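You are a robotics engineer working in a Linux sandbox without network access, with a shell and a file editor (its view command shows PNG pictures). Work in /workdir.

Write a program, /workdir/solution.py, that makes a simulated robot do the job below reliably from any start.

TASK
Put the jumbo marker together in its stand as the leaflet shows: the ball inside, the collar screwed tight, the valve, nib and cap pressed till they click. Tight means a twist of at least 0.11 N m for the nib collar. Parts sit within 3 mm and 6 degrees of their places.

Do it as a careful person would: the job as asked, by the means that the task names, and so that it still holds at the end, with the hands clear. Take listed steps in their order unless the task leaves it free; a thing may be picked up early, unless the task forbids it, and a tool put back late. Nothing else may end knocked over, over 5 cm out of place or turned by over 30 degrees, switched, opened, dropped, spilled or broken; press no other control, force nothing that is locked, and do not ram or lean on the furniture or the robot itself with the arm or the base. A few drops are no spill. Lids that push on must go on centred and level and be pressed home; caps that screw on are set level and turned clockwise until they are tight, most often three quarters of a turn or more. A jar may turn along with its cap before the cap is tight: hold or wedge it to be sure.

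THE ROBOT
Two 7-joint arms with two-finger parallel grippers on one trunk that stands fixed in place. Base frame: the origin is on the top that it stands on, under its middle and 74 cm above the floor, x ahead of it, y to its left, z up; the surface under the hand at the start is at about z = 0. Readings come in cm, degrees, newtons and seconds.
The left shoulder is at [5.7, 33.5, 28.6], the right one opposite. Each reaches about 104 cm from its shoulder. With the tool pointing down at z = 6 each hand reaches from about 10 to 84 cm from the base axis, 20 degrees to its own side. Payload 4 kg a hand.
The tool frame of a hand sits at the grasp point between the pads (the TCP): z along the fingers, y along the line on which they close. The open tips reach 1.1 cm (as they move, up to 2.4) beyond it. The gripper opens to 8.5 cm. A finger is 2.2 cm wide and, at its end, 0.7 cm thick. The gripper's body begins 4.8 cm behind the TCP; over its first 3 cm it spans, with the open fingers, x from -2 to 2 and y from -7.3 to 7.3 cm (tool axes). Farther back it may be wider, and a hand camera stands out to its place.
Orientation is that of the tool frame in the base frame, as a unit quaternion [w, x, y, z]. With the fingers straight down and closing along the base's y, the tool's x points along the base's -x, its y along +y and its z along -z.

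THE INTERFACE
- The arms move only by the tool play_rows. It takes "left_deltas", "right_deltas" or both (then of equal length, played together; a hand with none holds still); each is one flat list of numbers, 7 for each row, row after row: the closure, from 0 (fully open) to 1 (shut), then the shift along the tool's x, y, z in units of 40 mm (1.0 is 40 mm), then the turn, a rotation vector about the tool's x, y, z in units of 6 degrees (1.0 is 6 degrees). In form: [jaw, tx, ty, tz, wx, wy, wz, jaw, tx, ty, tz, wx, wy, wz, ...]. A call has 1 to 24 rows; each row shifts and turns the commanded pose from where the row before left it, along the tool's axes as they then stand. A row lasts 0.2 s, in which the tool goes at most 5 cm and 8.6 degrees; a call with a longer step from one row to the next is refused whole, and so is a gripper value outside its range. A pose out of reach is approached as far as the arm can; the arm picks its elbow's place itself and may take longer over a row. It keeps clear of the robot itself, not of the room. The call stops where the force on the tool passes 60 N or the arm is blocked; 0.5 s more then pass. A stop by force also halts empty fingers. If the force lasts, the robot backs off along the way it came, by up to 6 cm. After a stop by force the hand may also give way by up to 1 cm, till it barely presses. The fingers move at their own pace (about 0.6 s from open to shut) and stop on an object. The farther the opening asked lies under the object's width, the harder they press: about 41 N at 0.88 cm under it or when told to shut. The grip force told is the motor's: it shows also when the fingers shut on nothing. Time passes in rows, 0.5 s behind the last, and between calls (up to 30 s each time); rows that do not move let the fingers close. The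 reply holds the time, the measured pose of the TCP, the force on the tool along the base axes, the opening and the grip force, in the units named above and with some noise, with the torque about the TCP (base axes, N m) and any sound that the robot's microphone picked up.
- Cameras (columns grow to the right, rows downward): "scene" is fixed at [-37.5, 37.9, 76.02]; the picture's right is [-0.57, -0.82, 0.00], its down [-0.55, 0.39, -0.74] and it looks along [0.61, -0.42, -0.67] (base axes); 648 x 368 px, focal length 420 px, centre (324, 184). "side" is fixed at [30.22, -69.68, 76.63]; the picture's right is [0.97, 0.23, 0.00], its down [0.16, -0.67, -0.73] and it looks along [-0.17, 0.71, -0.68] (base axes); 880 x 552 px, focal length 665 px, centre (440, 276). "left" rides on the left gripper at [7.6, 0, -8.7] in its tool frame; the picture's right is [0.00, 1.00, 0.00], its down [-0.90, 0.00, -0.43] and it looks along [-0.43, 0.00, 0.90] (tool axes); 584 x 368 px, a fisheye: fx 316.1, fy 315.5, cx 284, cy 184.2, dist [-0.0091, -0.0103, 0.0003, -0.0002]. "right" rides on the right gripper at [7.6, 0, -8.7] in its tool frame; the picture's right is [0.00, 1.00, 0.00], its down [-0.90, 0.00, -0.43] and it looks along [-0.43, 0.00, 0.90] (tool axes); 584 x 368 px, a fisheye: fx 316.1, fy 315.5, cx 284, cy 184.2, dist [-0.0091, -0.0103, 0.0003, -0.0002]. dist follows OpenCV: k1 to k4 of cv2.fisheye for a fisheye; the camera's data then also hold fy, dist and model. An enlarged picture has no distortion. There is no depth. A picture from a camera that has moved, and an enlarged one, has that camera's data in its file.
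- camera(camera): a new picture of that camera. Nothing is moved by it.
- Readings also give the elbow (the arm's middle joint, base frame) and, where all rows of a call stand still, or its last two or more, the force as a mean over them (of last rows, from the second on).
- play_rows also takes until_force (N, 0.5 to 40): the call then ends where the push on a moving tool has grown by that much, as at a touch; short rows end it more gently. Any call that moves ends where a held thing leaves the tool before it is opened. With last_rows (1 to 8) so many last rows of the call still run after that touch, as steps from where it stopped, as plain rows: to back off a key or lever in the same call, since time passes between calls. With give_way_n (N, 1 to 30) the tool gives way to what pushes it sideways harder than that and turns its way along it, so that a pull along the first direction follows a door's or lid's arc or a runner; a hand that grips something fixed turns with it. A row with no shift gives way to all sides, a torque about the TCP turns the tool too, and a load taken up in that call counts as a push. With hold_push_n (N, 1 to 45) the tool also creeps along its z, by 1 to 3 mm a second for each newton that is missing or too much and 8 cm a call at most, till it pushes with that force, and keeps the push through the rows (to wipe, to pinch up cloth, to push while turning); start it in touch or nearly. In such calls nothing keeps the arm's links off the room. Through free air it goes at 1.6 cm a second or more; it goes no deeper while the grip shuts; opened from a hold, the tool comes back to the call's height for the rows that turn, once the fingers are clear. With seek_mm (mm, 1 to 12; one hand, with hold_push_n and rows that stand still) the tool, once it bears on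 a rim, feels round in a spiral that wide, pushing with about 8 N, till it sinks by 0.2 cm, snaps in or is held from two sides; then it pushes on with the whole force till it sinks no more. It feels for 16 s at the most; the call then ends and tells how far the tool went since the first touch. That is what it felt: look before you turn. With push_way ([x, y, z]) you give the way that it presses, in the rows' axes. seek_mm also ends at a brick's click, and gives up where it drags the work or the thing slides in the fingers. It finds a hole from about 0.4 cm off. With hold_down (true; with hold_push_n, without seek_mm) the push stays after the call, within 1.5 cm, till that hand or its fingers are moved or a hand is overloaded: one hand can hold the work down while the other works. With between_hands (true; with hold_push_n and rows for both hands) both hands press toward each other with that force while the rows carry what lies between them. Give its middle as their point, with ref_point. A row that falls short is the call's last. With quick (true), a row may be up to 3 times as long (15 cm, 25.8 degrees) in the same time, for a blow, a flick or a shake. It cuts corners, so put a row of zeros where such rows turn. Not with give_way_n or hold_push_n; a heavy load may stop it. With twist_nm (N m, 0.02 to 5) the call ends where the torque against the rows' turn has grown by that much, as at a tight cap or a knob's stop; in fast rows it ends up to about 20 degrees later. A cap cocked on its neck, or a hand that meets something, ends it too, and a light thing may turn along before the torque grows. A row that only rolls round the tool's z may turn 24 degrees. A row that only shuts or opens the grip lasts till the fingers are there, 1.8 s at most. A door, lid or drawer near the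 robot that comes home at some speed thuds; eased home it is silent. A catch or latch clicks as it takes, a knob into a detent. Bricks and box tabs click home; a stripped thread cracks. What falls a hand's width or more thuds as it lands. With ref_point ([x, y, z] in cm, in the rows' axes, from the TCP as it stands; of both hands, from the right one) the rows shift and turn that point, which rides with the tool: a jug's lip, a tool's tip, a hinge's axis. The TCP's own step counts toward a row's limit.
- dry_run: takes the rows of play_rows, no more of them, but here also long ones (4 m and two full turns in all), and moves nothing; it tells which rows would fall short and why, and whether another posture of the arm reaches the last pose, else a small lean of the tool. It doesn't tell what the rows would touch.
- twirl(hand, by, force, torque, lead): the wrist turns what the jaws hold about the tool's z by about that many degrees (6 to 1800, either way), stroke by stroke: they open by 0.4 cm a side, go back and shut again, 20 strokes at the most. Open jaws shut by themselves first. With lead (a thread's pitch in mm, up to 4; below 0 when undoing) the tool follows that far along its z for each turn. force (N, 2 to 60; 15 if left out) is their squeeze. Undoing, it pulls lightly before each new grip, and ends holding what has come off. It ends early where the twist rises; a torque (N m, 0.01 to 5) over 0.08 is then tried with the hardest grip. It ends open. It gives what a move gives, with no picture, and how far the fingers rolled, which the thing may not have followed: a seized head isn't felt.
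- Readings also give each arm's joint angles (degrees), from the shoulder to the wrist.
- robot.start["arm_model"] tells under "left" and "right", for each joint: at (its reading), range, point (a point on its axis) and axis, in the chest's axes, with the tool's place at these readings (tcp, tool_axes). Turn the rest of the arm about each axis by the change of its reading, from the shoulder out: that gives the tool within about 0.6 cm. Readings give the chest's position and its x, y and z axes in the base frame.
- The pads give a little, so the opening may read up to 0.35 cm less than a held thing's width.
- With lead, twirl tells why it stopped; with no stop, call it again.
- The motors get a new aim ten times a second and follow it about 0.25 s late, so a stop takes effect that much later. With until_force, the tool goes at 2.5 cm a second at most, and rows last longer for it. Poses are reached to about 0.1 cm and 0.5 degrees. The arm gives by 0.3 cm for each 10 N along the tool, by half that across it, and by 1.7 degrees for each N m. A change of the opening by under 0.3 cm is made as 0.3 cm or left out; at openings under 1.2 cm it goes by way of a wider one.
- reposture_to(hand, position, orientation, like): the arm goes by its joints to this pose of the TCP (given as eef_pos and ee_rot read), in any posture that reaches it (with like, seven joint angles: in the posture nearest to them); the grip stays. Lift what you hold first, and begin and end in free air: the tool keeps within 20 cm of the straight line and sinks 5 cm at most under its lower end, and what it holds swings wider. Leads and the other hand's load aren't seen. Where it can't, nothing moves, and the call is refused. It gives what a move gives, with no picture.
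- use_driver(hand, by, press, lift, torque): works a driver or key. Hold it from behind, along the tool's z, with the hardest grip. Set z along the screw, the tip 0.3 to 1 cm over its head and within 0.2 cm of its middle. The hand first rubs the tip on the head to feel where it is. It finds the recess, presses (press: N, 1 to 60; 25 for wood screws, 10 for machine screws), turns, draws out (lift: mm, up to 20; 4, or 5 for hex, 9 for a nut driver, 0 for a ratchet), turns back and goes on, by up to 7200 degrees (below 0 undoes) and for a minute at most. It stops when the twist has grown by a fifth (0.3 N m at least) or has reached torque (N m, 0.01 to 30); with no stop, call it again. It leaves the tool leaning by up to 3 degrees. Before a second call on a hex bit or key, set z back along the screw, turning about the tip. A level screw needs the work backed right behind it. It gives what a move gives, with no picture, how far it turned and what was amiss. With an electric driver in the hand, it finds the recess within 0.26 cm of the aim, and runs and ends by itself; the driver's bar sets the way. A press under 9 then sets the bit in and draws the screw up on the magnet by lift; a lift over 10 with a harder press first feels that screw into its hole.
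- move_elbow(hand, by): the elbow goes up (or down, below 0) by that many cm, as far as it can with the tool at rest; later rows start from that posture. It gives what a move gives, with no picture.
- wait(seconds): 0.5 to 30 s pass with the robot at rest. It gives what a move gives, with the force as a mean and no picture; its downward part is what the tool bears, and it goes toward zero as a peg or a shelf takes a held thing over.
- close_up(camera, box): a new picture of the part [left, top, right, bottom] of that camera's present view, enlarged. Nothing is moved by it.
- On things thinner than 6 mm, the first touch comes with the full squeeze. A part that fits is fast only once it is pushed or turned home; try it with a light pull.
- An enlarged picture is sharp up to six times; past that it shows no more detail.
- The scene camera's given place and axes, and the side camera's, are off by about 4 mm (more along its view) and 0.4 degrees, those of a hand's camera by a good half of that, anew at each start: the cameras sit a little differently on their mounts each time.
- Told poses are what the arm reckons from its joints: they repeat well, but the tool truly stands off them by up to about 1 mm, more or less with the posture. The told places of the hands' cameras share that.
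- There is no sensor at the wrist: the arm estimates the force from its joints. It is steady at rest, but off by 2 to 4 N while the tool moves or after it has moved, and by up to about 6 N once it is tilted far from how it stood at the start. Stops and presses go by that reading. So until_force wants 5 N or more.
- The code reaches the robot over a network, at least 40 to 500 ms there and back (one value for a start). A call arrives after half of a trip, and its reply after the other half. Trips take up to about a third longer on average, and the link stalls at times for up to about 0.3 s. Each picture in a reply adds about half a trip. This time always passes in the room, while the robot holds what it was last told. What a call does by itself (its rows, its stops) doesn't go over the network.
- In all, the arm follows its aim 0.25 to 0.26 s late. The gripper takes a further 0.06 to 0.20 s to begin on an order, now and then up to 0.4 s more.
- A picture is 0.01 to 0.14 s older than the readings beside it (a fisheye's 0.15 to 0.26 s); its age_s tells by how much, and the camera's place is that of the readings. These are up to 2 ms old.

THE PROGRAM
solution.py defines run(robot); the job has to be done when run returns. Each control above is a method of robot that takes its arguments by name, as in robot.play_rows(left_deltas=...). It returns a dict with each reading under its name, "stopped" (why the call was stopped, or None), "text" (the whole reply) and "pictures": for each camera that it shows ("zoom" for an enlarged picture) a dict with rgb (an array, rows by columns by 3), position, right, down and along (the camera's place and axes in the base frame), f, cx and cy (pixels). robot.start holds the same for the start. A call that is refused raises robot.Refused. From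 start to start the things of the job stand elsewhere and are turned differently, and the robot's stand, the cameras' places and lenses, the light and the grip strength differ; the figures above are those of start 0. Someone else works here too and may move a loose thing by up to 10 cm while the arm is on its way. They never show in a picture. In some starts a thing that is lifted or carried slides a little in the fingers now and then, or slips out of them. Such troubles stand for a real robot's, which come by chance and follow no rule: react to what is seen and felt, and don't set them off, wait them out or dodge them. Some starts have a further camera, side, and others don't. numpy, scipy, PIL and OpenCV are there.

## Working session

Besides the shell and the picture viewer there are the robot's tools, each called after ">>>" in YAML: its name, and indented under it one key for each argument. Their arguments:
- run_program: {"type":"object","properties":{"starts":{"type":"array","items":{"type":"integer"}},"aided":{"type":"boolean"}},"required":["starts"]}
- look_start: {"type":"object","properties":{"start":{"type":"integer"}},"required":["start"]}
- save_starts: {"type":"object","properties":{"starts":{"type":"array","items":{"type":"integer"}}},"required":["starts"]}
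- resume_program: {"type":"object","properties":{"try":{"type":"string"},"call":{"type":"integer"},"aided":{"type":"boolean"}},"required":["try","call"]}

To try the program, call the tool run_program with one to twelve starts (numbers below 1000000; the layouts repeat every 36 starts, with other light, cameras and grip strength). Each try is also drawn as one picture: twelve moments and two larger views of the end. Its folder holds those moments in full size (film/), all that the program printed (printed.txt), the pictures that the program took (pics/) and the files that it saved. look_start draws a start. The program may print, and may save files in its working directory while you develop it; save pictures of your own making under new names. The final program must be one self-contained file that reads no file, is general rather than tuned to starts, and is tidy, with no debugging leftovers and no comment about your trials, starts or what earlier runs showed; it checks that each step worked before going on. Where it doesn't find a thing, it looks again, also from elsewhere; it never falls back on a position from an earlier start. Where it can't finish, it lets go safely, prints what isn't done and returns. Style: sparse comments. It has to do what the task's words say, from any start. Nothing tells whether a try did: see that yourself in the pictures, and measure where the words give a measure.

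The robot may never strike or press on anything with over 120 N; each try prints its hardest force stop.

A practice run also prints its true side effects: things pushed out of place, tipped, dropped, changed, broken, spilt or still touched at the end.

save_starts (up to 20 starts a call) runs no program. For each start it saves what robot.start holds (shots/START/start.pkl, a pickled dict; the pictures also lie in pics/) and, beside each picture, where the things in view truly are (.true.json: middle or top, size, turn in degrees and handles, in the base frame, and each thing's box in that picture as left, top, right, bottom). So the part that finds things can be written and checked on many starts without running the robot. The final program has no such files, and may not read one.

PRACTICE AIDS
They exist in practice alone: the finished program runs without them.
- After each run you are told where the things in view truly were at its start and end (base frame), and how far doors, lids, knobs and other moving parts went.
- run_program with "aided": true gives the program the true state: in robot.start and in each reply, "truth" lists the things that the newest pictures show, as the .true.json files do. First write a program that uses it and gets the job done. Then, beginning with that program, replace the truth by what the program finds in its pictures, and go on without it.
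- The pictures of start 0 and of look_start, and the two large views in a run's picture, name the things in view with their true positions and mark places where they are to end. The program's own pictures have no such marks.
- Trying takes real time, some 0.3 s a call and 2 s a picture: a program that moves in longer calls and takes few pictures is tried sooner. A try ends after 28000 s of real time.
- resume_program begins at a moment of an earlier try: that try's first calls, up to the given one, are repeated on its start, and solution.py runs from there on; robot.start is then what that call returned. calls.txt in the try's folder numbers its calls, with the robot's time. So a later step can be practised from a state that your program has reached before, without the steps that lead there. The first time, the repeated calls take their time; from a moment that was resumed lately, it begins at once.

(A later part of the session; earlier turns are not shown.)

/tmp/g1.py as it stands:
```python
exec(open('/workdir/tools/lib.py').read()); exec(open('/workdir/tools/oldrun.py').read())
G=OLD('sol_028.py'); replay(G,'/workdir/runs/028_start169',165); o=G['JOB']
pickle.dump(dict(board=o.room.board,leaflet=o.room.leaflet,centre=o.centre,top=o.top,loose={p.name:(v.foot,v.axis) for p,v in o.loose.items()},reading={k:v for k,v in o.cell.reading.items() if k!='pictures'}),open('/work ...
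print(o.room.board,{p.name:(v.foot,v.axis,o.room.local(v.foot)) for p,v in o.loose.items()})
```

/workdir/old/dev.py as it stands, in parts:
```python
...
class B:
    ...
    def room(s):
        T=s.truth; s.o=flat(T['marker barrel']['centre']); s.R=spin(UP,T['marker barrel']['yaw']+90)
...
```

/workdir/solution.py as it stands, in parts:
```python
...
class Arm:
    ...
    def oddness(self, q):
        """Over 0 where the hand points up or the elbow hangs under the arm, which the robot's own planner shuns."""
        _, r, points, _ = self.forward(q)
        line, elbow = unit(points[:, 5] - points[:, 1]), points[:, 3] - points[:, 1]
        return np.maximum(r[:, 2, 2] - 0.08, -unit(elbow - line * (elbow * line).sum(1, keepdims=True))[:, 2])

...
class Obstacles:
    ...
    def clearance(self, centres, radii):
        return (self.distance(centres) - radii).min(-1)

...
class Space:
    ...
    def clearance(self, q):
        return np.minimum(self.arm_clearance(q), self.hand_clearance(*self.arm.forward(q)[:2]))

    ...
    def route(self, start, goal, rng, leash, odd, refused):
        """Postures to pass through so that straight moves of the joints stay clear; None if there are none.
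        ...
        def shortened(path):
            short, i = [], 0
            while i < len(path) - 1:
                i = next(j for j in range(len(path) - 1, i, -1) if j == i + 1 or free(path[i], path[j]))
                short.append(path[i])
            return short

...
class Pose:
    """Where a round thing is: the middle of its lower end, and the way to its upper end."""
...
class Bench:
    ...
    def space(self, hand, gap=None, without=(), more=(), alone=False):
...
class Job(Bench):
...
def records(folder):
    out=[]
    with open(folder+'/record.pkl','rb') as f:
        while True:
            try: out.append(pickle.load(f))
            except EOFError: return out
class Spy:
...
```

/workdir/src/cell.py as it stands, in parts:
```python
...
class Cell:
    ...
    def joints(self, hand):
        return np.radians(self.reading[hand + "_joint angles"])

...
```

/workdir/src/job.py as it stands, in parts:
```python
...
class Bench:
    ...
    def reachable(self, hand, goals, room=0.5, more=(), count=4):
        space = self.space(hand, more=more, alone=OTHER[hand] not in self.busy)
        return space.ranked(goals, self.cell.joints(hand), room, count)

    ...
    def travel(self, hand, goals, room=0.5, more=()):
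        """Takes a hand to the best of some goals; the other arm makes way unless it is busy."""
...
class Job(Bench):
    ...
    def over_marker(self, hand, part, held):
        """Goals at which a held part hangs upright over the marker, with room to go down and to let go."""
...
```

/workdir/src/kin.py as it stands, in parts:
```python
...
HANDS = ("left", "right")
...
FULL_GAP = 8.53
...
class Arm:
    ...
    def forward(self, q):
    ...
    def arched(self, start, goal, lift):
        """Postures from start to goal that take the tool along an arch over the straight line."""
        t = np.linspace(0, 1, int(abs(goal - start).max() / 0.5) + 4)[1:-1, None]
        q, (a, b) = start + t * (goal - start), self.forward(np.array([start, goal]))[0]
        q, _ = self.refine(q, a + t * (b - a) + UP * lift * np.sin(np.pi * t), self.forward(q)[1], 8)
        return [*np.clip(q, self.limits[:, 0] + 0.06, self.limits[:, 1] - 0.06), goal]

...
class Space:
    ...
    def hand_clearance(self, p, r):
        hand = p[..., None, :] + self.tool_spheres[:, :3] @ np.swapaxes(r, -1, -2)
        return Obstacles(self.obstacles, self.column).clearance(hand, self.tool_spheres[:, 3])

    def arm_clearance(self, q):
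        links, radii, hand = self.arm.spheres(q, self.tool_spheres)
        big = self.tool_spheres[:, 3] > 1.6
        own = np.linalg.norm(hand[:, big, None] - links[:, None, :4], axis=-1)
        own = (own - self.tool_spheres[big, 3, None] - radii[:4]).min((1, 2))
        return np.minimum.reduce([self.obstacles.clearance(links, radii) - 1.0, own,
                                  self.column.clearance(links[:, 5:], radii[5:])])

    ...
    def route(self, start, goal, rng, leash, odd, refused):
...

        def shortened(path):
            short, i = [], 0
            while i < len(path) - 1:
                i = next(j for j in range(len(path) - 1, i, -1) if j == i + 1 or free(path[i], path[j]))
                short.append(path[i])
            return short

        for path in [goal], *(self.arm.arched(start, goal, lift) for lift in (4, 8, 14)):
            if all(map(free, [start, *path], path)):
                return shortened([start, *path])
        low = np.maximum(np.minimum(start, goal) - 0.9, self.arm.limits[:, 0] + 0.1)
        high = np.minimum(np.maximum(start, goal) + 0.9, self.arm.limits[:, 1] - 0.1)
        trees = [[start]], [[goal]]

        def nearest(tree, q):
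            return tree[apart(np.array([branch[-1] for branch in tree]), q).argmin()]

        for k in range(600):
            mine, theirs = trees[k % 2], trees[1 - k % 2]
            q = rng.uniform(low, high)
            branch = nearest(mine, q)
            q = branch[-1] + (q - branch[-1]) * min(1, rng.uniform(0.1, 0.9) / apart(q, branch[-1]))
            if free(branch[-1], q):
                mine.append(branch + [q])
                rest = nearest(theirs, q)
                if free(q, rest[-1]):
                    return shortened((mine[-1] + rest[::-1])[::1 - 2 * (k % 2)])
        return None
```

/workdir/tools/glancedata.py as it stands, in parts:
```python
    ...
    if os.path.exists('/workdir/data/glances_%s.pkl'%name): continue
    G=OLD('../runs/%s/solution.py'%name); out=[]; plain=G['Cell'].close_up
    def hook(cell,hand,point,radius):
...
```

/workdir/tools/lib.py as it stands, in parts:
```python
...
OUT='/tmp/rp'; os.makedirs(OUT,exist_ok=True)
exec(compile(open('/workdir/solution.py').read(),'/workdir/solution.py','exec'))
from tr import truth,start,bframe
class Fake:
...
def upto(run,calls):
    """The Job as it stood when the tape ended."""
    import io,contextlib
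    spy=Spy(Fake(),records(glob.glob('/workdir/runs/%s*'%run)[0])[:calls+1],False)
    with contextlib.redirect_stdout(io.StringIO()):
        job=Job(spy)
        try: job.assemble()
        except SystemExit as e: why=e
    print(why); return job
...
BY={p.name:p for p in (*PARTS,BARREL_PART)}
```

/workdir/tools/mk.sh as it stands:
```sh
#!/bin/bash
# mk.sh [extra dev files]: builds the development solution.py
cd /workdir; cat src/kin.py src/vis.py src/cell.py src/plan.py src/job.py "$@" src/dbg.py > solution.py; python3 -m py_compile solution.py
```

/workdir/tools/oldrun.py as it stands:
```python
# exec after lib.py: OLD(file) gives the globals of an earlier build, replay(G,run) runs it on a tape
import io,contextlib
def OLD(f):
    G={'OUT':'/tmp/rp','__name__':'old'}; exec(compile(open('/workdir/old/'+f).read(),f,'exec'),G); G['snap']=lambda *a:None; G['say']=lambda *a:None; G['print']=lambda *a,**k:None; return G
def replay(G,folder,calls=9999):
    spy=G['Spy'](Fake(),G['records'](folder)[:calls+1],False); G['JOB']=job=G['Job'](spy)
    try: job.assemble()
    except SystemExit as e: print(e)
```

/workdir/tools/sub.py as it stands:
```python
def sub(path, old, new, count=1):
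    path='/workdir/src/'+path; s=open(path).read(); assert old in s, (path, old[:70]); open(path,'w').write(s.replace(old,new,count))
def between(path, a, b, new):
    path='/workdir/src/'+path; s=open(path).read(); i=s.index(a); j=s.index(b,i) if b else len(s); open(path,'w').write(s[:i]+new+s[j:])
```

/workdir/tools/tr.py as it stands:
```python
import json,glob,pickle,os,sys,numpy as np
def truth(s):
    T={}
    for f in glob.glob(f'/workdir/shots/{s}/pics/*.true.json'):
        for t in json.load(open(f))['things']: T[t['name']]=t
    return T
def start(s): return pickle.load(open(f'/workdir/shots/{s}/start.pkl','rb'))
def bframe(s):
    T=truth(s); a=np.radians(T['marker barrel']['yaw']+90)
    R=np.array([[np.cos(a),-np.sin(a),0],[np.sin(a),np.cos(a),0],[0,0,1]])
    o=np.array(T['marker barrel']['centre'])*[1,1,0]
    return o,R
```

```bash
cd /workdir && sed -i 's/\bLEVELS\b/GROUNDS/' src/vis.py && tools/mk.sh && cat >> tools/lib.py <<'EOF'
class Kinematic:
    """A robot that only moves its joints, for trying routes from a recorded state."""
    Refused=Fake.Refused
    def __init__(s,reading): s.now=dict(reading)
    def reposture_to(s,hand,position,orientation,like):
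        s.now={**s.now,hand+'_eef_pos':position,hand+'_ee_rot':orientation,hand+'_joint angles':like,'stopped':None,'text':''}; return s.now
    def play_rows(s,**k):
        for h in HANDS:
            if h+'_deltas' in k and k[h+'_deltas'][0]<1: s.now={**s.now,h+'_finger_gap':FULL_GAP*(1-k[h+'_deltas'][0])}
        return s.now
EOF
cat > /tmp/e5.py <<'EOF'
exec(open('/workdir/tools/lib.py').read())
job=upto('029_start247',111); cell=job.cell; job.busy=set(); cell.robot=Kinematic(cell.reading)
for h in HANDS: print(h,np.degrees(cell.joints(h)),cell.arms[h].forward(cell.joints(h)[None])[2][0,[1,3,5]])
print(job.centre)
goals=job.over_marker('left',*job.load['left'])
for g in job.reachable('left',goals)[:5]: print(g.p,g.r[:,2],np.degrees(g.posture),g.cost)
job.travel('left',goals)
for h in HANDS: print(h,np.degrees(cell.joints(h)),cell.arms[h].forward(cell.joints(h)[None])[2][0,[1,3,5]])
EOF
python3 /tmp/e5.py
```

```text
tape differs at 105: reposture_to for reposture_to
left [  0.1 -12.8   0.4 107.6   0.   85.2  90.2] [[ 5.98 33.55 28.57]
 [-3.34 33.57 69.6 ]
 [27.99 33.06 66.97]]
right [-108.8   23.9  -97.    94.3   24.    88.9  100.5] [[  5.47 -32.82  28.57]
 [ -0.51 -48.18  67.29]
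 [ 30.5  -53.41  66.95]]
[ 18.69 -13.45   0.  ]Traceback (most recent call last):
  File "/tmp/e5.py", line 5, in <module>
    goals=job.over_marker('left',*job.load['left'])
TypeError: Value after * must be an iterable, not NoneType
```

```bash
cd /workdir && cat >> tools/oldrun.py <<'EOF'
def carried(run,calls):
    """A Job of this build in the state that the recorded run's own build had after so many calls."""
    folder=glob.glob('/workdir/runs/%s*'%run)[0]; G=OLD('../runs/%s/solution.py'%os.path.basename(folder)); replay(G,folder,calls); old=G['JOB']
    job=Job(Spy(Fake(),records(folder)[:1],False)); job.room.__dict__.update(old.room.__dict__); job.centre,job.top=old.centre,old.top
    job.built=[BY[p.name] for p in old.built]; job.loose={BY[p.name]:Pose(q.foot,q.axis) for p,q in old.loose.items()}
    job.load={h:l and (BY[l[0].name],Pose(l[1].foot,l[1].axis)) for h,l in old.load.items()}
    for k in ('reading','aim','closure'): setattr(job.cell,k,getattr(old.cell,k))
    job.cell.robot=Kinematic(job.cell.reading); return job
EOF
cat > /tmp/e5.py <<'EOF'
exec(open('/workdir/tools/lib.py').read()); exec(open('/workdir/tools/oldrun.py').read())
job=carried('029_start247',111); cell=job.cell
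for h in HANDS: print(h,np.degrees(cell.joints(h)),cell.arms[h].forward(cell.joints(h)[None])[2][0,[1,3,5]])
print(job.centre)
goals=job.over_marker('left',*job.load['left'])
for g in job.reachable('left',goals)[:5]: print(g.p,g.r[:,2],np.degrees(g.posture),g.cost, job.space('left').clearance(np.linspace(cell.joints('left'),g.posture,12)), cell.arms['left'].oddness(np.linspace(cell.joints('left'),g.posture,12)))
job.travel('left',goals)
for h in HANDS: print(h,np.degrees(cell.joints(h)),cell.arms[h].forward(cell.joints(h)[None])[2][0,[1,3,5]])
EOF
python3 /tmp/e5.py
```

```text
tape ended at reposture_to
left [ 76.2  55.5  -0.1  59.7  -6.5  54.6 -63.8] [[  6.5   33.14  28.57]
 [ 14.78  -0.54  52.4 ]
 [ 20.87 -28.33  39.02]]
right [-108.8   24.   -96.9   94.3   24.    88.9  100.6] [[  5.47 -32.82  28.57]
 [ -0.53 -48.25  67.26]
 [ 30.47 -53.52  66.9 ]]
[ 18.69 -13.44   0.  ]
[ 16.87 -13.44  18.85] [ 0.98 -0.    0.18] [134.26  75.61  35.56  90.64  51.2   81.96  33.25] 7.834902918696482 [ 2.89 -0.73 -5.51 -8.71 -7.97 -4.5  -5.52 -7.93 -7.2  -4.21 -0.99  1.25] [-0.99 -0.99 -1.   -0.99 -0.95 -0.85 -0.72 -0.58 -0.42 -0.25 -0.08  0.1 ]
[ 16.91 -13.82  18.85] [0.96 0.2  0.18] [133.03  82.2   46.5   76.85  36.45  88.15  49.51] 8.325186301931701 [ 2.89 -0.34 -4.91 -8.63 -9.57 -7.02 -4.96 -6.77 -5.92 -3.52 -0.72  1.25] [-0.99 -0.99 -0.99 -0.98 -0.96 -0.86 -0.73 -0.59 -0.43 -0.26 -0.08  0.1 ]
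[ 17.03 -14.19  18.85] [0.9  0.4  0.18] [132.83  98.69  78.9   62.13   6.37  95.79  76.95] 10.097098300935182 [ 2.89 -0.47 -3.11 -5.5  -6.35 -7.64 -8.83 -7.96 -5.9  -2.64 -1.33  1.25] [-0.99 -0.99 -0.98 -0.95 -0.9  -0.83 -0.7  -0.54 -0.38 -0.22 -0.06  0.1 ]
  route left None 0
  route left None 0
  route left None 0
  route left None 0
  route left None 0
  route left None 0Traceback (most recent call last):
  File "/tmp/e5.py", line 7, in <module>
    job.travel('left',goals)
    ~~~~~~~~~~^^^^^^^^^^^^^^
  File "/workdir/solution.py", line 1148, in travel
    raise NoWay(f"the {hand} arm finds no way")
NoWay: the left arm finds no way
```

```bash
cd /workdir && cat > /tmp/e5.py <<'EOF'
exec(open('/workdir/tools/lib.py').read().replace("open('/workdir/solution.py').read()","open('/workdir/solution.py').read().replace('range(600)','range(3000)').replace('                    return shortened((mine','                    print(k);return shortened((mine')")); exec(open('/workdir/tools/oldrun.py').read())
job=carried('029_start247',111); cell=job.cell
goals=job.over_marker('left',*job.load['left'])
sp=job.space('left')
for g in job.reachable('left',goals)[:2]:
    for seed in range(3):
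        for leash in (18,200):
            t=time.time(); path=sp.route(cell.joints('left'),g.posture,np.random.default_rng(seed),leash,0.04,[]); print(leash,path and len(path),round(time.time()-t,1))
EOF
python3 /tmp/e5.py
```

```text
tape ended at reposture_to
18 None 3.3
200 None 7.4
18 None 3.2
200 None 7.3
18 None 3.2
200 None 7.3
18 None 3.2
200 None 7.4
18 None 3.1
200 None 7.3
18 None 3.2
200 None 7.3
```

```bash
cd /workdir && cat > /tmp/s.py <<'EOF'
exec(open('/workdir/tools/sub.py').read())
sub('kin.py','''        for path in [goal], *(self.arm.arched(start, goal, lift) for lift in (4, 8, 14)):''','''        raised = ([*ends * [1, lean, 1, 1, 1, 1, 1], goal] for lean in (0.5, 0.0))
        for path in [goal], *(self.arm.arched(start, goal, lift) for lift in (4, 8, 14)), *raised:''')
sub('kin.py','''        low = np.maximum(np.minimum(start, goal) - 0.9, self.arm.limits[:, 0] + 0.1)
        high = np.minimum(np.maximum(start, goal) + 0.9, self.arm.limits[:, 1] - 0.1)
''','')
sub('kin.py','''        for k in range(600):''','''        for k in range(900):''')
sub('kin.py','''            q = rng.uniform(low, high)
''','''            spread = 0.9 + k / 900
            q = rng.uniform(*np.clip([ends.min(0) - spread, ends.max(0) + spread], *(self.arm.limits + [0.1, -0.1]).T))
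''')
EOF
python3 /tmp/s.py; tools/mk.sh; python3 /tmp/e5.py
```

```text
tape ended at reposture_to
18 None 1.1
200 None 2.4
18 None 1.1
200 None 2.3
18 None 1.1
200 None 2.3
18 None 1.2
849
200 5 2.5
18 None 1.1
200 None 2.2
18 None 1.0
200 None 2.3
```

```bash
cd /workdir && sed -n 123,145p runs/029_start247/log.txt | cut -c1-160; cat > /tmp/e6.py <<'EOF'
exec(open('/workdir/tools/lib.py').read()); exec(open('/workdir/tools/oldrun.py').read())
job=carried('029_start247',111); cell=job.cell
goals=job.over_marker('left',*job.load['left'])
sp=job.space('left'); arm=cell.arms['left']
for g in job.reachable('left',goals)[:1]:
    ends=np.array([cell.joints('left'),g.posture]); P=[ends[0],*ends*[1,0,1,1,1,1,1],ends[1]]
    for a,b in zip(P,P[1:]):
        q=np.linspace(a,b,20); print(sp.arm_clearance(q),sp.hand_clearance(*arm.forward(q)[:2]),arm.oddness(q),sep='\n'); print()
    print(arm.forward(ends)[2][:,[1,3,5]])
EOF
python3 /tmp/e6.py
```

```text
travel right [ 27.07 -26.25  31.77] [-0.23 -0.04 -0.97] [ -54.   32. -106.  106.   21.   94.  133.] 1.43
  route left 1 0
travel left [11.65 -0.53 31.77] [ 0.23  0.04 -0.97] [  45.   12.  -57.   98.   23.   81. -117.] 1.21
room [ 18.65 -13.45  10.25] 0.71 [37.76  4.01  5.16] 0.51
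marker [ 18.74 -13.34   1.2 ] 0.32 [ 18.59 -13.48  10.7 ] 0.95 ('barrel', [18.5, -13.4, 7.4], 'tilt', 0)
survey cap 2 0.76 [ 31.77 -29.9    2.16] [ 0.   -1.    0.02] 0.9 ('cap', [31.5, -29.7, 2.6], 'tilt', 90)
survey nib 2 0.87 [ 27.11 -21.97   1.43] [-0.97  0.23 -0.  ] 0.96 ('nib', [26.9, -21.9, 1.8], 'tilt', 90)
  route left 5 0
travel left [ 16.77 -13.48  18.85] [ 0.98 -0.    0.18] [134.  76.  36.  90.  51.  82.  33.] 8.26
  route right 1 0
travel right [ 27.12 -22.61  20.99] [-0.48  0.73 -0.48] [-64.  79. -92. 117.  19.  71. 156.] 2.06
  crown [-0.05 -0.07 -0.06] 0.91
  route right 2 0
travel right [ 27.33 -10.02  21.61] [-0.49  0.13 -0.86] [  8.  25. -27. 104. -12.  74.  17.] 2.91
  crown [-0.05  0.01  0.05] 0.96
sight [-0.11 -0.21  0.01] 0.25 1.03 centre [ 18.51 -13.52   0.  ] ('barrel', [18.5, -13.4, 7.4], 'tilt', 0) ('collar', [18.5, -13.6, 18.0], 'tilt', 0)
  #147 play l t 287.4 [16.78, -13.29, 18.01] F [-4.0, -1.3, -2.0] gap 2.16 34.0  
  crown [-0.02  0.02  0.01] 0.95
lined up [-0.    0.01 -0.  ] 0.41 0.89
  #149 play l t 293.2 [16.71, -13.3, 15.58] F [-1.5, -0.6, -1.3] gap 2.16 33.7 {'until_force': 8} 
  #150 play l t 294.5 [16.7, -13.31, 15.57] F [-2.3, 0.0, 4.3] gap 2.16 34.1 {'until_force': 8} 
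lowered collar 12.73 12.7 ('collar', [18.5, -13.4, 14.7], 'tilt', 0)
  #151 play l t 296.0 [16.71, -13.3, 15.57] F [-1.5, -0.1, -2.4] gap 3.37 0.0  
tape ended at reposture_to
[ 4.58  5.69  6.87  8.18  9.64 11.25 13.   14.79 14.31 14.03 13.63 13.08 12.59 11.91 10.78  9.73  8.68  7.89  7.5   7.54]
[ 2.89  1.86  0.69  0.53  1.06  2.45  3.37  4.31  5.45  6.53  6.32  7.16  8.17  9.65 11.81 13.38 14.13 12.5  11.17 10.19]
[-0.99 -0.98 -0.96 -0.95 -0.93 -0.91 -0.89 -0.87 -0.84 -0.81 -0.78 -0.75 -0.71 -0.68 -0.64 -0.6  -0.56 -0.51 -0.47 -0.42]

[7.54 6.89 6.25 5.63 5.03 4.45 3.89 3.37 2.89 2.45 2.05 1.71 1.42 1.2  1.04 0.95 0.94 1.   1.13 1.34]
[10.19  9.97  9.8   9.68  9.61  9.58  9.59  9.64  9.73  9.84  9.98 10.14 10.31 10.49 10.68 10.88 11.07 11.26 11.45 11.63]
[-0.42 -0.43 -0.45 -0.46 -0.47 -0.48 -0.49 -0.5  -0.51 -0.52 -0.53 -0.54 -0.54 -0.55 -0.56 -0.57 -0.58 -0.59 -0.6  -0.61]

[ 1.34  1.68  1.32 -0.16 -1.25 -2.89 -3.68 -5.65 -6.42 -6.28 -6.71 -5.39 -4.01 -3.3  -2.21 -0.99  0.02  0.92  1.9   2.77]
[11.63 11.09  9.41  8.02  6.97  6.25  5.86  5.77  5.9   6.19  6.5   6.19  5.58  4.83  4.15  4.1   4.66  4.74  2.97  1.25]
[-0.61 -0.65 -0.65 -0.62 -0.58 -0.55 -0.51 -0.47 -0.43 -0.39 -0.34 -0.29 -0.25 -0.2  -0.15 -0.1  -0.05 -0.    0.05  0.1 ]

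[[[  6.5   33.14  28.57]
  [ 14.78  -0.54  52.4 ]
  [ 20.87 -28.33  39.02]]

 [[  6.37  32.63  28.57]
  [-22.06   3.3   38.67]
  [-13.6  -13.45  13.44]]]
```

```bash
cd /workdir && cat > /tmp/s.py <<'EOF'
exec(open('/workdir/tools/sub.py').read())
sub('kin.py','''        raised = ([*ends * [1, lean, 1, 1, 1, 1, 1], goal] for lean in (0.5, 0.0))
        for path in [goal], *(self.arm.arched(start, goal, lift) for lift in (4, 8, 14)), *raised:''','''        for path in [goal], *(self.arm.arched(start, goal, lift) for lift in (4, 8, 14)):''')
EOF
python3 /tmp/s.py; tools/mk.sh; cp solution.py old/sol_030.py; cat tools/replay.py; timeout 500 python3 tools/replay.py 029_start238 2>&1 | grep -v -E '^  #|^travel|^survey|^  route' | cut -c1-170 | tail -70
```

```text
# replay.py RUN [calls]: runs the present solution.py on a recorded try, offline
import sys,os,glob,shutil
folder=glob.glob('/workdir/runs/%s*'%sys.argv[1])[0]; out='/tmp/rp'; shutil.rmtree(out,ignore_errors=True); os.makedirs(out)
G={'OUT':out,'__name__':'sol'}; exec(compile(open('/workdir/solution.py').read(),'/workdir/solution.py','exec'),G)
class Fake:
    class Refused(Exception): pass
    def __getattr__(s,n): raise SystemExit('tape ended at '+n)
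tape=G['records'](folder)
if len(sys.argv)>2: tape=tape[:int(sys.argv[2])+1]
G['plain_run'](G['Spy'](Fake(),tape,False))
room [20.32  6.96 -1.03] 0.73 [41.64  3.74 -4.13] 0.62
marker [20.3   6.92  1.2 ] 0.38 [20.29  6.96  6.5 ] 0.75 ('barrel', [20.2, 6.9, 7.4], 'tilt', 0)
ball [27.8  21.77  3.08] 0.87 [True, True] ('ball', [27.7, 21.8, 2.9], 'tilt', 0)
options ball [('left', []), ('right', [1.4, 1.5])]
tape differs at 21: reposture_to for reposture_to
```

>>> run_program:
  starts: [169,249,250,251,252,253,254,255,256,257,258,259]
  aided: true

```text
start 169: the program ran to its end; ended at 631 s after 294 calls; force stops 0; side effects: none; picture: runs/030_start169/film.png
truly, at the start (base frame, cm): mixing ball middle [27.5, 20.2, 2.9], turned -95.0 degrees; pump valve middle [19.5, 15.6, 2.1], turned 67.0 degrees; nib collar middle [13.2, -3.6, 2.5], turned -78.0 degrees; felt nib middle [11.4, 27.2, 0.6], turned -99.0 degrees; jumbo cap middle [23.1, 13.2, 2.6], turned 74.0 degrees; jumbo marker leaflet middle [49.6, 8.1, 13.3], turned -96.0 degrees; marker barrel middle [19.1, 5.8, 7.4], turned -95.0 degrees; marker parts board middle [23.1, 5.5, 0.6], turned -95.0 degrees; marker stand middle [19.1, 5.8, 3.2], turned -95.0 degrees; parts block middle [22.3, 20.6, 1.8], turned -95.0 degrees
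truly, at the end (base frame, cm): mixing ball middle [18.9, 5.8, 2.8], turned -81.0 degrees; pump valve middle [19.1, 5.8, 12.5], turned -51.0 degrees; nib collar middle [19.1, 5.8, 13.8], turned -41.0 degrees; felt nib middle [19.1, 5.8, 16.1], turned -50.0 degrees; jumbo cap middle [19.1, 5.8, 16.0], turned -72.0 degrees; gift box middle [46.3, -60.1, 36.6], turned -95.0 degrees; parts block middle [22.3, 20.6, 1.8], turned -95.0 degrees; daisy mug middle [43.9, -59.3, 3.7], turned -100.0 degrees
Mishap: the nib slipped out of the fingers.
The marker is put together.

start 249: the program ran to its end; ended at 707 s after 258 calls; force stops 0; side effects: none; picture: runs/030_start249/film.png
truly, at the start (base frame, cm): mixing ball middle [27.1, 9.6, 2.9], turned -99.0 degrees; pump valve middle [14.7, 21.4, 1.6], turned 84.0 degrees; nib collar middle [8.3, -19.8, 2.5], turned -30.0 degrees; felt nib middle [24.3, 1.5, 1.8], turned -138.0 degrees; jumbo cap middle [20.7, -12.0, 2.6], turned 117.0 degrees; jumbo marker leaflet middle [49.7, -12.5, 13.3], turned -102.0 degrees; parts block middle [22.0, 10.4, 1.8], turned -99.0 degrees; marker barrel middle [17.7, -4.1, 7.4], turned -99.0 degrees; marker parts board middle [21.7, -4.8, 0.6], turned -99.0 degrees; marker stand middle [17.7, -4.1, 3.2], turned -99.0 degrees
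truly, at the end (base frame, cm): mixing ball middle [17.6, -4.2, 2.8], turned -99.0 degrees; pump valve middle [17.8, -4.2, 12.5], turned -9.0 degrees; nib collar middle [17.8, -4.2, 13.8], turned 76.0 degrees; felt nib middle [17.8, -4.2, 16.1], turned 66.0 degrees; jumbo cap middle [17.8, -4.2, 16.0], turned 33.0 degrees; gift box middle [40.2, -71.9, 36.6], turned -99.0 degrees; daisy mug middle [37.9, -70.9, 3.7], turned -104.0 degrees; parts block middle [22.0, 10.4, 1.8], turned -99.0 degrees; jumbo marker leaflet middle [49.7, -12.5, 13.3], turned -102.0 degrees
truly, parts that move: window sash turns from 0 (shut) to 80 (open) degrees: 0 at the start, 0 to 0 on the way, 0 at the end
The marker is put together.

start 250: the program ran to its end; ended at 650 s after 277 calls; force stops 0; side effects: none; picture: runs/030_start250/film.png
truly, at the start (base frame, cm): mixing ball middle [23.9, 19.5, 2.9], turned -84.0 degrees; pump valve middle [5.3, 21.8, 0.9], turned -145.0 degrees; nib collar middle [19.5, -7.6, 2.5], turned -113.0 degrees; felt nib middle [18.1, 13.6, 1.8], turned -92.0 degrees; jumbo cap middle [27.5, -19.1, 2.6], turned 178.0 degrees; jumbo marker leaflet middle [49.7, 14.0, 13.3], turned -91.0 degrees; marker barrel middle [18.4, 3.8, 7.4], turned -84.0 degrees; parts block middle [18.8, 18.9, 1.8], turned -84.0 degrees; marker parts board middle [22.4, 4.2, 0.6], turned -84.0 degrees; marker stand middle [18.4, 3.8, 3.2], turned -84.0 degrees
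truly, at the end (base frame, cm): mixing ball middle [18.3, 3.9, 2.8], turned -91.0 degrees; pump valve middle [18.4, 3.7, 12.5], turned -161.0 degrees; nib collar middle [18.4, 3.7, 13.8], turned 36.0 degrees; felt nib middle [18.4, 3.7, 16.1], turned -58.0 degrees; jumbo cap middle [18.4, 3.7, 16.0], turned -50.0 degrees; gift box middle [57.6, -55.8, 36.6], turned -84.0 degrees; jumbo marker leaflet middle [49.7, 14.0, 13.3], turned -91.0 degrees
The marker is put together.

start 251: the program ran to its end; ended at 670 s after 280 calls; force stops 0; side effects: none; picture: runs/030_start251/film.png
truly, at the start (base frame, cm): mixing ball middle [28.2, 13.4, 2.9], turned -99.0 degrees; pump valve middle [19.4, -9.4, 2.1], turned -135.0 degrees; nib collar middle [18.7, 7.3, 2.5], turned -172.0 degrees; felt nib middle [25.4, 18.3, 1.8], turned 91.0 degrees; jumbo cap middle [13.1, -20.9, 2.6], turned -15.0 degrees; jumbo marker leaflet middle [50.5, -6.8, 13.3], turned -103.0 degrees; marker barrel middle [18.8, -0.3, 7.4], turned -99.0 degrees; parts block middle [23.1, 14.2, 1.8], turned -99.0 degrees; marker parts board middle [22.8, -0.9, 0.6], turned -99.0 degrees; marker stand middle [18.8, -0.3, 3.2], turned -99.0 degrees
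truly, at the end (base frame, cm): mixing ball middle [19.1, -0.2, 2.8], turned -85.0 degrees; pump valve middle [18.9, -0.3, 12.5], turned 43.0 degrees; nib collar middle [18.9, -0.3, 13.8], turned 81.0 degrees; felt nib middle [18.9, -0.3, 16.1], turned 57.0 degrees; jumbo cap middle [18.9, -0.3, 16.0], turned 111.0 degrees; gift box middle [41.3, -68.1, 36.6], turned -99.0 degrees; parts block middle [23.1, 14.2, 1.8], turned -99.0 degrees
The marker is put together.

start 252: the program ran to its end; ended at 700 s after 301 calls; force stops 0; side effects: none; picture: runs/030_start252/film.png
truly, at the start (base frame, cm): mixing ball middle [21.6, 20.5, 2.9], turned -78.0 degrees; pump valve middle [3.1, 21.9, 1.0], turned -25.0 degrees; nib collar middle [14.3, -11.6, 2.5], turned 82.0 degrees; felt nib middle [15.7, 15.6, 1.8], turned -98.0 degrees; jumbo cap middle [28.8, -26.8, 1.4], turned 89.0 degrees; marker barrel middle [17.8, 4.3, 7.4], turned -78.0 degrees; jumbo marker leaflet middle [50.3, 15.8, 13.3], turned -77.0 degrees; marker parts board middle [21.7, 5.2, 0.6], turned -78.0 degrees; marker stand middle [17.8, 4.3, 3.2], turned -78.0 degrees; parts block middle [16.6, 19.4, 1.8], turned -78.0 degrees
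truly, at the end (base frame, cm): mixing ball middle [17.6, 4.1, 2.8], turned -75.0 degrees; pump valve middle [17.7, 4.2, 12.5], turned -136.0 degrees; nib collar middle [17.7, 4.2, 13.8], turned -44.0 degrees; felt nib middle [17.7, 4.2, 16.1], turned -3.0 degrees; jumbo cap middle [17.7, 4.2, 16.0], turned 113.0 degrees; gift box middle [63.2, -50.7, 36.6], turned -78.0 degrees; jumbo marker leaflet middle [50.3, 15.8, 13.3], turned -77.0 degrees
Mishap: the nib is not where it was.
The marker is put together.

start 253: the program ran to its end; ended at 632 s after 279 calls; force stops 0; side effects: none; picture: runs/030_start253/film.png
truly, at the start (base frame, cm): mixing ball middle [28.2, 16.0, 2.9], turned -94.0 degrees; pump valve middle [24.8, 21.1, 2.1], turned 124.0 degrees; nib collar middle [9.1, -12.4, 1.3], turned 134.0 degrees; felt nib middle [16.1, 25.8, 1.8], turned -143.0 degrees; jumbo cap middle [22.8, -20.7, 2.6], turned -106.0 degrees; jumbo marker leaflet middle [50.9, 4.1, 13.3], turned -86.0 degrees; marker barrel middle [20.0, 1.5, 7.4], turned -94.0 degrees; marker parts board middle [24.0, 1.2, 0.6], turned -94.0 degrees; marker stand middle [20.0, 1.5, 3.2], turned -94.0 degrees; parts block middle [23.0, 16.3, 1.8], turned -94.0 degrees
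truly, at the end (base frame, cm): mixing ball middle [20.3, 1.4, 2.8], turned -76.0 degrees; pump valve middle [20.1, 1.4, 12.5], turned -69.0 degrees; nib collar middle [20.1, 1.4, 13.8], turned -14.0 degrees; felt nib middle [20.1, 1.4, 16.1], turned -92.0 degrees; jumbo cap middle [20.1, 1.4, 16.0], turned 9.0 degrees; gift box middle [48.3, -64.0, 36.6], turned -94.0 degrees
The marker is put together.

start 254: the program ran to its end; ended at 625 s after 267 calls; force stops 0; side effects: none; picture: runs/030_start254/film.png
truly, at the start (base frame, cm): mixing ball middle [28.0, 13.7, 2.9], turned -98.0 degrees; pump valve middle [19.3, -7.7, 2.1], turned -150.0 degrees; nib collar middle [13.6, -17.3, 2.5], turned -109.0 degrees; felt nib middle [24.8, -3.6, 1.8], turned -178.0 degrees; jumbo cap middle [20.8, -12.7, 2.6], turned 63.0 degrees; jumbo marker leaflet middle [50.2, -2.4, 13.3], turned -107.0 degrees; marker barrel middle [18.8, -0.2, 7.4], turned -98.0 degrees; gift box middle [42.1, -67.6, 36.6], turned -98.0 degrees; parts block middle [22.9, 14.4, 1.8], turned -98.0 degrees; marker stand middle [18.8, -0.2, 3.2], turned -98.0 degrees; marker parts board middle [22.8, -0.7, 0.6], turned -98.0 degrees; window handle middle [69.9, 1.3, 68.7], turned to 0.0 degrees (shut 0.0, open 90.0)
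truly, at the end (base frame, cm): mixing ball middle [18.8, -0.3, 2.8], turned -87.0 degrees; pump valve middle [18.8, -0.1, 12.5], turned 64.0 degrees; nib collar middle [18.8, -0.1, 13.8], turned 20.0 degrees; felt nib middle [18.8, -0.1, 16.1], turned 61.0 degrees; jumbo cap middle [18.8, -0.1, 16.0], turned 19.0 degrees; gift box middle [42.1, -67.6, 36.6], turned -98.0 degrees; parts block middle [22.9, 14.4, 1.8], turned -98.0 degrees; daisy mug middle [39.7, -66.7, 3.7], turned -103.0 degrees
truly, parts that move: window handle turns from 0 (shut) to 90 (open) degrees: 0 at the start, 0 to 0 on the way, 0 at the end
The marker is put together.

start 255: the program ran to its end; ended at 601 s after 260 calls; force stops 0; side effects: none; picture: runs/030_start255/film.png
truly, at the start (base frame, cm): mixing ball middle [21.2, 16.7, 2.9], turned -85.0 degrees; pump valve middle [22.8, -9.2, 2.1], turned -24.0 degrees; nib collar middle [15.8, -6.8, 2.5], turned 158.0 degrees; felt nib middle [22.5, -5.2, 1.8], turned 146.0 degrees; jumbo cap middle [28.4, -21.3, 2.6], turned 152.0 degrees; jumbo marker leaflet middle [48.6, 9.2, 13.3], turned -85.0 degrees; gift box middle [53.4, -59.2, 36.6], turned -85.0 degrees; marker barrel middle [15.4, 1.1, 7.4], turned -85.0 degrees; marker parts board middle [19.3, 1.5, 0.6], turned -85.0 degrees; parts block middle [16.0, 16.3, 1.8], turned -85.0 degrees; marker stand middle [15.4, 1.1, 3.2], turned -85.0 degrees
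truly, at the end (base frame, cm): mixing ball middle [15.3, 1.3, 2.8], turned -102.0 degrees; pump valve middle [15.3, 1.1, 12.5], turned -56.0 degrees; nib collar middle [15.3, 1.1, 13.8], turned -116.0 degrees; felt nib middle [15.3, 1.1, 16.1], turned -57.0 degrees; jumbo cap middle [15.3, 1.1, 16.0], turned 63.0 degrees; gift box middle [53.4, -59.2, 36.6], turned -85.0 degrees; parts block middle [16.0, 16.3, 1.8], turned -85.0 degrees; daisy mug middle [51.0, -58.8, 3.7], turned -90.0 degrees
The marker is put together.

start 256: the program ran to its end; ended at 564 s after 260 calls; force stops 0; side effects: none; picture: runs/030_start256/film.png
truly, at the start (base frame, cm): mixing ball middle [29.2, 22.0, 2.9], turned -94.0 degrees; pump valve middle [14.5, -2.7, 2.1], turned -6.0 degrees; nib collar middle [22.2, 14.9, 2.5], turned -71.0 degrees; felt nib middle [18.9, -2.2, 1.8], turned 132.0 degrees; jumbo cap middle [23.5, -13.6, 2.6], turned -49.0 degrees; jumbo marker leaflet middle [52.1, -4.8, 13.3], turned -89.0 degrees; marker barrel middle [21.0, 7.5, 7.4], turned -94.0 degrees; parts block middle [24.0, 22.3, 1.8], turned -94.0 degrees; marker stand middle [21.0, 7.5, 3.2], turned -94.0 degrees; marker parts board middle [25.0, 7.2, 0.6], turned -94.0 degrees
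truly, at the end (base frame, cm): mixing ball middle [21.3, 7.6, 2.8], turned -72.0 degrees; pump valve middle [21.2, 7.5, 12.5], turned 54.0 degrees; nib collar middle [21.2, 7.5, 13.8], turned -40.0 degrees; felt nib middle [21.2, 7.5, 16.1], turned 59.0 degrees; jumbo cap middle [21.2, 7.5, 16.0], turned 33.0 degrees; gift box middle [49.6, -57.9, 36.6], turned -94.0 degrees
The marker is put together.

start 257: the program ran to its end; ended at 692 s after 297 calls; force stops 0; side effects: none; picture: runs/030_start257/film.png
truly, at the start (base frame, cm): mixing ball middle [25.1, 15.0, 2.9], turned -88.0 degrees; pump valve middle [24.2, 6.4, 2.2], turned -102.0 degrees; nib collar middle [22.9, -27.3, 1.3], turned -70.0 degrees; felt nib middle [6.0, -13.4, 0.6], turned -156.0 degrees; jumbo cap middle [20.6, 6.2, 2.6], turned -82.0 degrees; jumbo marker leaflet middle [51.1, -5.0, 13.3], turned -79.0 degrees; marker barrel middle [18.5, -0.2, 7.4], turned -88.0 degrees; parts block middle [19.9, 14.8, 1.8], turned -88.0 degrees; gift box middle [53.4, -62.4, 36.6], turned -88.0 degrees; marker stand middle [18.5, -0.2, 3.2], turned -88.0 degrees; marker parts board middle [22.4, -0.1, 0.6], turned -88.0 degrees
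truly, at the end (base frame, cm): mixing ball middle [18.6, -0.3, 2.8], turned -96.0 degrees; pump valve middle [18.5, -0.2, 12.5], turned -92.0 degrees; nib collar middle [18.5, -0.2, 13.8], turned -105.0 degrees; felt nib middle [18.5, -0.2, 16.1], turned -74.0 degrees; jumbo cap middle [18.5, -0.2, 16.0], turned 7.0 degrees; gift box middle [53.4, -62.4, 36.6], turned -88.0 degrees; parts block middle [19.8, 14.8, 1.8], turned -88.0 degrees
The marker is put together.

start 258: the program ran to its end; ended at 756 s after 349 calls; force stops 0; side effects: none; picture: runs/030_start258/film.png
truly, at the start (base frame, cm): mixing ball middle [30.8, 8.1, 2.9], turned -121.0 degrees; pump valve middle [25.8, 23.8, 0.9], turned 114.0 degrees; nib collar middle [11.1, -8.4, 2.5], turned -164.0 degrees; felt nib middle [18.9, 16.3, 1.8], turned 164.0 degrees; jumbo cap middle [11.8, -24.4, 2.6], turned 137.0 degrees; jumbo marker leaflet middle [46.7, -15.6, 13.3], turned -118.0 degrees; marker barrel middle [16.9, -1.0, 7.4], turned -121.0 degrees; parts block middle [26.4, 10.8, 1.8], turned -121.0 degrees; marker parts board middle [20.3, -3.1, 0.6], turned -121.0 degrees; marker stand middle [16.9, -1.0, 3.2], turned -121.0 degrees
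truly, at the end (base frame, cm): mixing ball middle [16.9, -1.1, 2.8], turned -134.0 degrees; pump valve middle [16.9, -1.0, 12.5], turned -121.0 degrees; nib collar middle [16.9, -1.0, 13.8], turned 43.0 degrees; felt nib middle [16.9, -1.0, 16.1], turned 36.0 degrees; jumbo cap middle [16.9, -1.0, 16.0], turned 125.0 degrees; gift box middle [11.5, -72.1, 36.6], turned -121.0 degrees; jumbo marker leaflet middle [46.7, -15.6, 13.3], turned -118.0 degrees
Mishap: the fingers missed the nib.
Mishap: the cap slipped out of the fingers.
The marker is put together.

start 259: the program ran to its end; ended at 665 s after 274 calls; force stops 0; side effects: none; picture: runs/030_start259/film.png
truly, at the start (base frame, cm): mixing ball middle [23.3, -2.2, 2.9], turned -35.0 degrees; pump valve middle [28.9, -8.2, 2.1], turned -58.0 degrees; nib collar middle [50.1, -28.7, 2.5], turned -127.0 degrees; felt nib middle [13.3, -12.2, 1.8], turned -175.0 degrees; jumbo cap middle [57.7, -24.6, 2.0], turned -85.0 degrees; jumbo marker leaflet middle [54.0, 5.5, 13.3], turned -39.0 degrees; marker barrel middle [31.4, -16.7, 7.4], turned -35.0 degrees; marker stand middle [31.4, -16.7, 3.2], turned -35.0 degrees; marker parts board middle [33.7, -13.5, 0.6], turned -35.0 degrees; parts block middle [20.3, -6.4, 1.8], turned -35.0 degrees
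truly, at the end (base frame, cm): mixing ball middle [31.4, -16.7, 2.8], turned -13.0 degrees; pump valve middle [31.4, -16.7, 12.5], turned -46.0 degrees; nib collar middle [31.4, -16.7, 13.8], turned -15.0 degrees; felt nib middle [31.4, -16.7, 16.1], turned -73.0 degrees; jumbo cap middle [31.4, -16.7, 16.0], turned -71.0 degrees; jumbo marker leaflet middle [54.0, 5.5, 13.3], turned -39.0 degrees
The marker is put together.
```

```bash
cd /workdir; for s in 169 258 252; do echo == $s; grep -v -E '^  route|^survey' runs/030_start$s/log.txt | grep -B11 -A6 TROUBLE | cut -c1-200; done
```

```text
== 169
options nib [('left', []), ('right', [8.5, 8.8])]
  #163 play r t 375.7 [21.43, -0.78, 10.89] F [-0.2, 2.5, -1.2] gap 4.65 0.1  
travel left [30.5  53.58 36.  ] [-0. -0. -1.] [-38.   1.   2.  96.  -0.  83.  40.] -6.57
travel right [14.03 26.78  6.56] [-0.49  0.07 -0.87] [ 68.  58.  -0.  65. -32.  68. -61.] 9.97
grip nib right [11.81 27.11  2.66] axis in tool [ 0.  1. -0.] z [-0.49  0.07 -0.87] way [ 0.49 -0.07  0.87] 4.6 4.76
glance [-0.04  0.01  0.  ] 0.14 0.91
  #172 play r t 396.4 [13.25, 26.88, 5.28] F [0.1, 0.2, 1.9] gap 4.65 0.0  
  #173 play r t 401.2 [11.79, 27.11, 2.69] F [1.5, 0.3, 4.2] gap 4.65 0.0 {'until_force': 8} 
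  #174 play r t 402.9 [11.84, 27.12, 2.79] F [-0.2, 0.2, 3.3] gap 3.11 39.9  
  #175 play r t 404.9 [14.01, 26.84, 6.66] F [0.3, 0.4, 0.7] gap 3.11 39.8  
  #176 repo r t 407.1 [19.42, 18.53, 10.15] F [0.3, 1.0, 0.9] gap 0.0 29.8  ['stopped (right hand): the held thing left the tool; the commanded pose is now the measured one']
TROUBLE the nib slipped out of the fingers
travel right [ 37.99 -32.99  36.  ] [-0. -0. -1.] [-0.  1.  0. 96. -0. 83.  0.] -7.32
travel left [26.63 19.29 31.77] [-0.23  0.02 -0.97] [ 26.   1.  -1. 105.  -5.  86. 159.] 1.48
  #181 play r t 420.9 [38.0, -33.0, 36.0] F [3.1, 0.5, -1.1] gap 8.5 0.1  
travel right [13.65 -7.74 31.77] [ 0.23 -0.02 -0.97] [ 32.  -8. -49. 111.   8.  74. -87.] 1.22
room [19.14  5.75 -4.68] 0.79 [40.31  9.51 -6.17] 0.65
marker [19.12  5.81  1.2 ] 0.44 [19.07  5.76 11.76] 0.5 ('barrel', [19.1, 5.8, 7.4], 'tilt', 0)
== 258
options nib [('left', [3.2, 3.4]), ('right', [6.4, 7.3])]
  #177 play l t 423.5 [36.01, 43.94, 35.99] F [1.1, 0.1, -1.4] gap 2.6 0.0  
travel right [ 26.65 -40.53  36.  ] [-0. -0. -1.] [-20. -13.   0. 108.   0.  85.  20.] -6.93
travel left [30.55 -3.04  8.24] [-0.  0. -1.] [ 55.  34.  -0. 106.   0.  40. -55.] 4.4
grip nib left [30.55 -3.04  3.74] axis in tool [1. 0. 0.] z [-0.  0. -1.] way [0. 0. 1.] 2.59 1.24
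glance [ 0.13 -0.04  0.  ] 0.12 0.92
  #183 play l t 435.0 [30.69, -3.09, 6.73] F [0.9, 2.1, 1.9] gap 2.6 0.1  
  #184 play l t 439.6 [30.68, -3.04, 3.69] F [-0.1, -0.2, 1.1] gap 2.6 0.0 {'until_force': 8} 
  #185 play l t 440.7 [30.69, -3.04, 3.71] F [-0.1, -0.1, 1.2] gap 0.0 25.0  
  #186 play l t 441.7 [30.68, -3.04, 3.7] F [-0.1, -0.1, 1.2] gap 2.6 0.1  
  #187 play l t 443.7 [30.7, -3.05, 8.25] F [-2.0, 0.2, -1.3] gap 2.6 0.0  
TROUBLE the fingers missed the nib
travel right [ 14.87 -16.33  31.77] [-0.2   0.12 -0.97] [ 41. -15.   0. 118. -13.  81. 111.] 1.24
  #190 play l t 451.5 [30.7, -3.04, 8.21] F [-2.0, 0.3, -1.3] gap 8.51 0.0  
travel left [20.3  13.16 31.77] [ 0.2  -0.12 -0.97] [ 63. -18.   0. 120.   8.  66. -34.] 0.89
room [ 16.84  -1.06 -31.41] 0.73 [ 38.47 -10.86 -28.22] 0.56
marker [16.86 -1.11  1.2 ] 0.46 [16.91 -1.07 11.82] 0.84 ('barrel', [16.9, -1.0, 7.4], 'tilt', 0)
travel left [37.98 32.99 36.  ] [-0. -0. -1.] [-0.  1.  0. 96. -0. 83.  0.] -7.46
--
options cap [('left', [5.8, 6.3]), ('right', [])]
  #261 play l t 581.2 [26.61, 40.51, 36.0] F [-1.0, 0.1, -1.4] gap 4.21 0.1  
travel right [ 26.65 -40.53  36.  ] [-0. -0. -1.] [ 66. -32.  47. 109.  22.  94.  68.] -6.06
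travel left [ 10.76 -22.38   8.72] [ 0.12 -0.36 -0.93] [ 75.  39. -19. 105.  50.  24.   5.] 7.38
grip cap left [ 11.29 -23.98   4.55] axis in tool [ 0.98 -0.    0.17] z [ 0.12 -0.36 -0.93] way [-0.12  0.36  0.93] 4.2 2.28
glance [-0.05 -0.05 -0.  ] 0.19 0.98
  #269 play l t 596.9 [10.92, -22.93, 7.35] F [1.1, -0.4, 0.4] gap 4.21 0.0  
  #270 play l t 601.5 [11.19, -24.03, 4.54] F [0.9, -0.8, -0.9] gap 4.21 0.2 {'until_force': 8} 
  #271 play l t 602.6 [11.2, -24.03, 4.55] F [0.9, -0.9, -0.7] gap 2.76 32.3  
  #272 play l t 604.6 [10.73, -22.42, 8.76] F [-0.6, -0.3, -1.0] gap 2.76 31.8  
  #273 repo l t 607.3 [9.33, -18.52, 7.01] F [-0.8, -0.7, -1.4] gap 0.0 26.4  ['stopped (left hand): the held thing left the tool; the commanded pose is now the measured one']
TROUBLE the cap slipped out of the fingers
travel left [26.65 40.51 36.  ] [-0. -0. -1.] [-20. -13.   0. 108.   0.  85.  20.] -6.65
travel right [ 14.98 -16.33  31.77] [-0.2   0.12 -0.97] [ 72. -17.  23. 119.  -7.  79.  99.] 1.0
  #278 play l t 617.9 [26.66, 40.54, 36.01] F [0.0, 0.8, -1.2] gap 8.51 0.0  
travel left [20.41 13.16 31.77] [ 0.2  -0.12 -0.97] [ 63. -17.   0. 120.   8.  66. -34.] 1.16
room [ 16.84  -1.18 -31.41] 0.73 [ 38.47 -10.86 -28.22] 0.56
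marker [16.88 -1.15  1.2 ] 0.47 [16.93 -1.07 11.82] 0.7 ('barrel', [16.9, -1.0, 7.4], 'tilt', 0)
== 252
travel left [16.88 17.89 10.92] [-0.49  0.18 -0.85] [  38.   28.    0.  126.  -11.   56. -159.] 1.76
travel right [ 37.98 -33.    36.  ] [-0. -0. -1.] [-0.  1.  0. 96. -0. 83.  0.] -7.36
travel left [20.96 12.24 12.04] [-0.23  0.3  -0.92] [ 14.  42. -59. 116.  30.  67.  87.] 2.47
inspect nib [15.58 15.57  1.8 ] [-0.99  0.15  0.  ] 0.95 0.75 ('nib', [15.7, 15.6, 1.8], 'tilt', 90)
options nib [('left', []), ('right', [])]
options nib [('left', []), ('right', [4.7, 4.9])]
  #169 play r t 437.6 [37.95, -32.96, 36.03] F [1.4, -0.3, -1.1] gap 5.04 0.0  
travel left [36.05 43.94 36.  ] [-0. -0. -1.] [-19.   1.   1.  96.  -0.  83. 110.] -6.76
travel right [15.63 15.32  8.26] [-0.  0. -1.] [ 67.  41. -18.  94.  16.  47.   9.] 5.9
grip nib right [15.63 15.32  3.76] axis in tool [ 0.34 -0.94  0.  ] z [-0.  0. -1.] way [0. 0. 1.] 5.0 3.53
glance [ 1.43 -0.46  0.  ] 0.27 0.89
TROUBLE the nib is not where it was
travel right [ 37.98 -33.    36.  ] [-0. -0. -1.] [-0.  1.  0. 96. -0. 83.  0.] -7.37
travel left [20.96 19.25 31.77] [-0.23 -0.05 -0.97] [ 29.  -7.   0. 113.  -9.  85. 140.] 0.63
  #179 play r t 457.7 [37.98, -33.03, 35.93] F [1.7, -0.2, -0.2] gap 8.53 0.1  
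travel right [ 16.46 -10.39  31.77] [ 0.23  0.05 -0.97] [ 45. -14. -26. 116.   6.  69. -60.] 1.13
room [17.84  4.22 12.35] 0.79 [41.03 13.74 13.24] 0.53
marker [17.77  4.16  1.2 ] 0.42 [17.71  4.17 11.83] 0.89 ('barrel', [17.7, 4.2, 7.4], 'tilt', 0)
```

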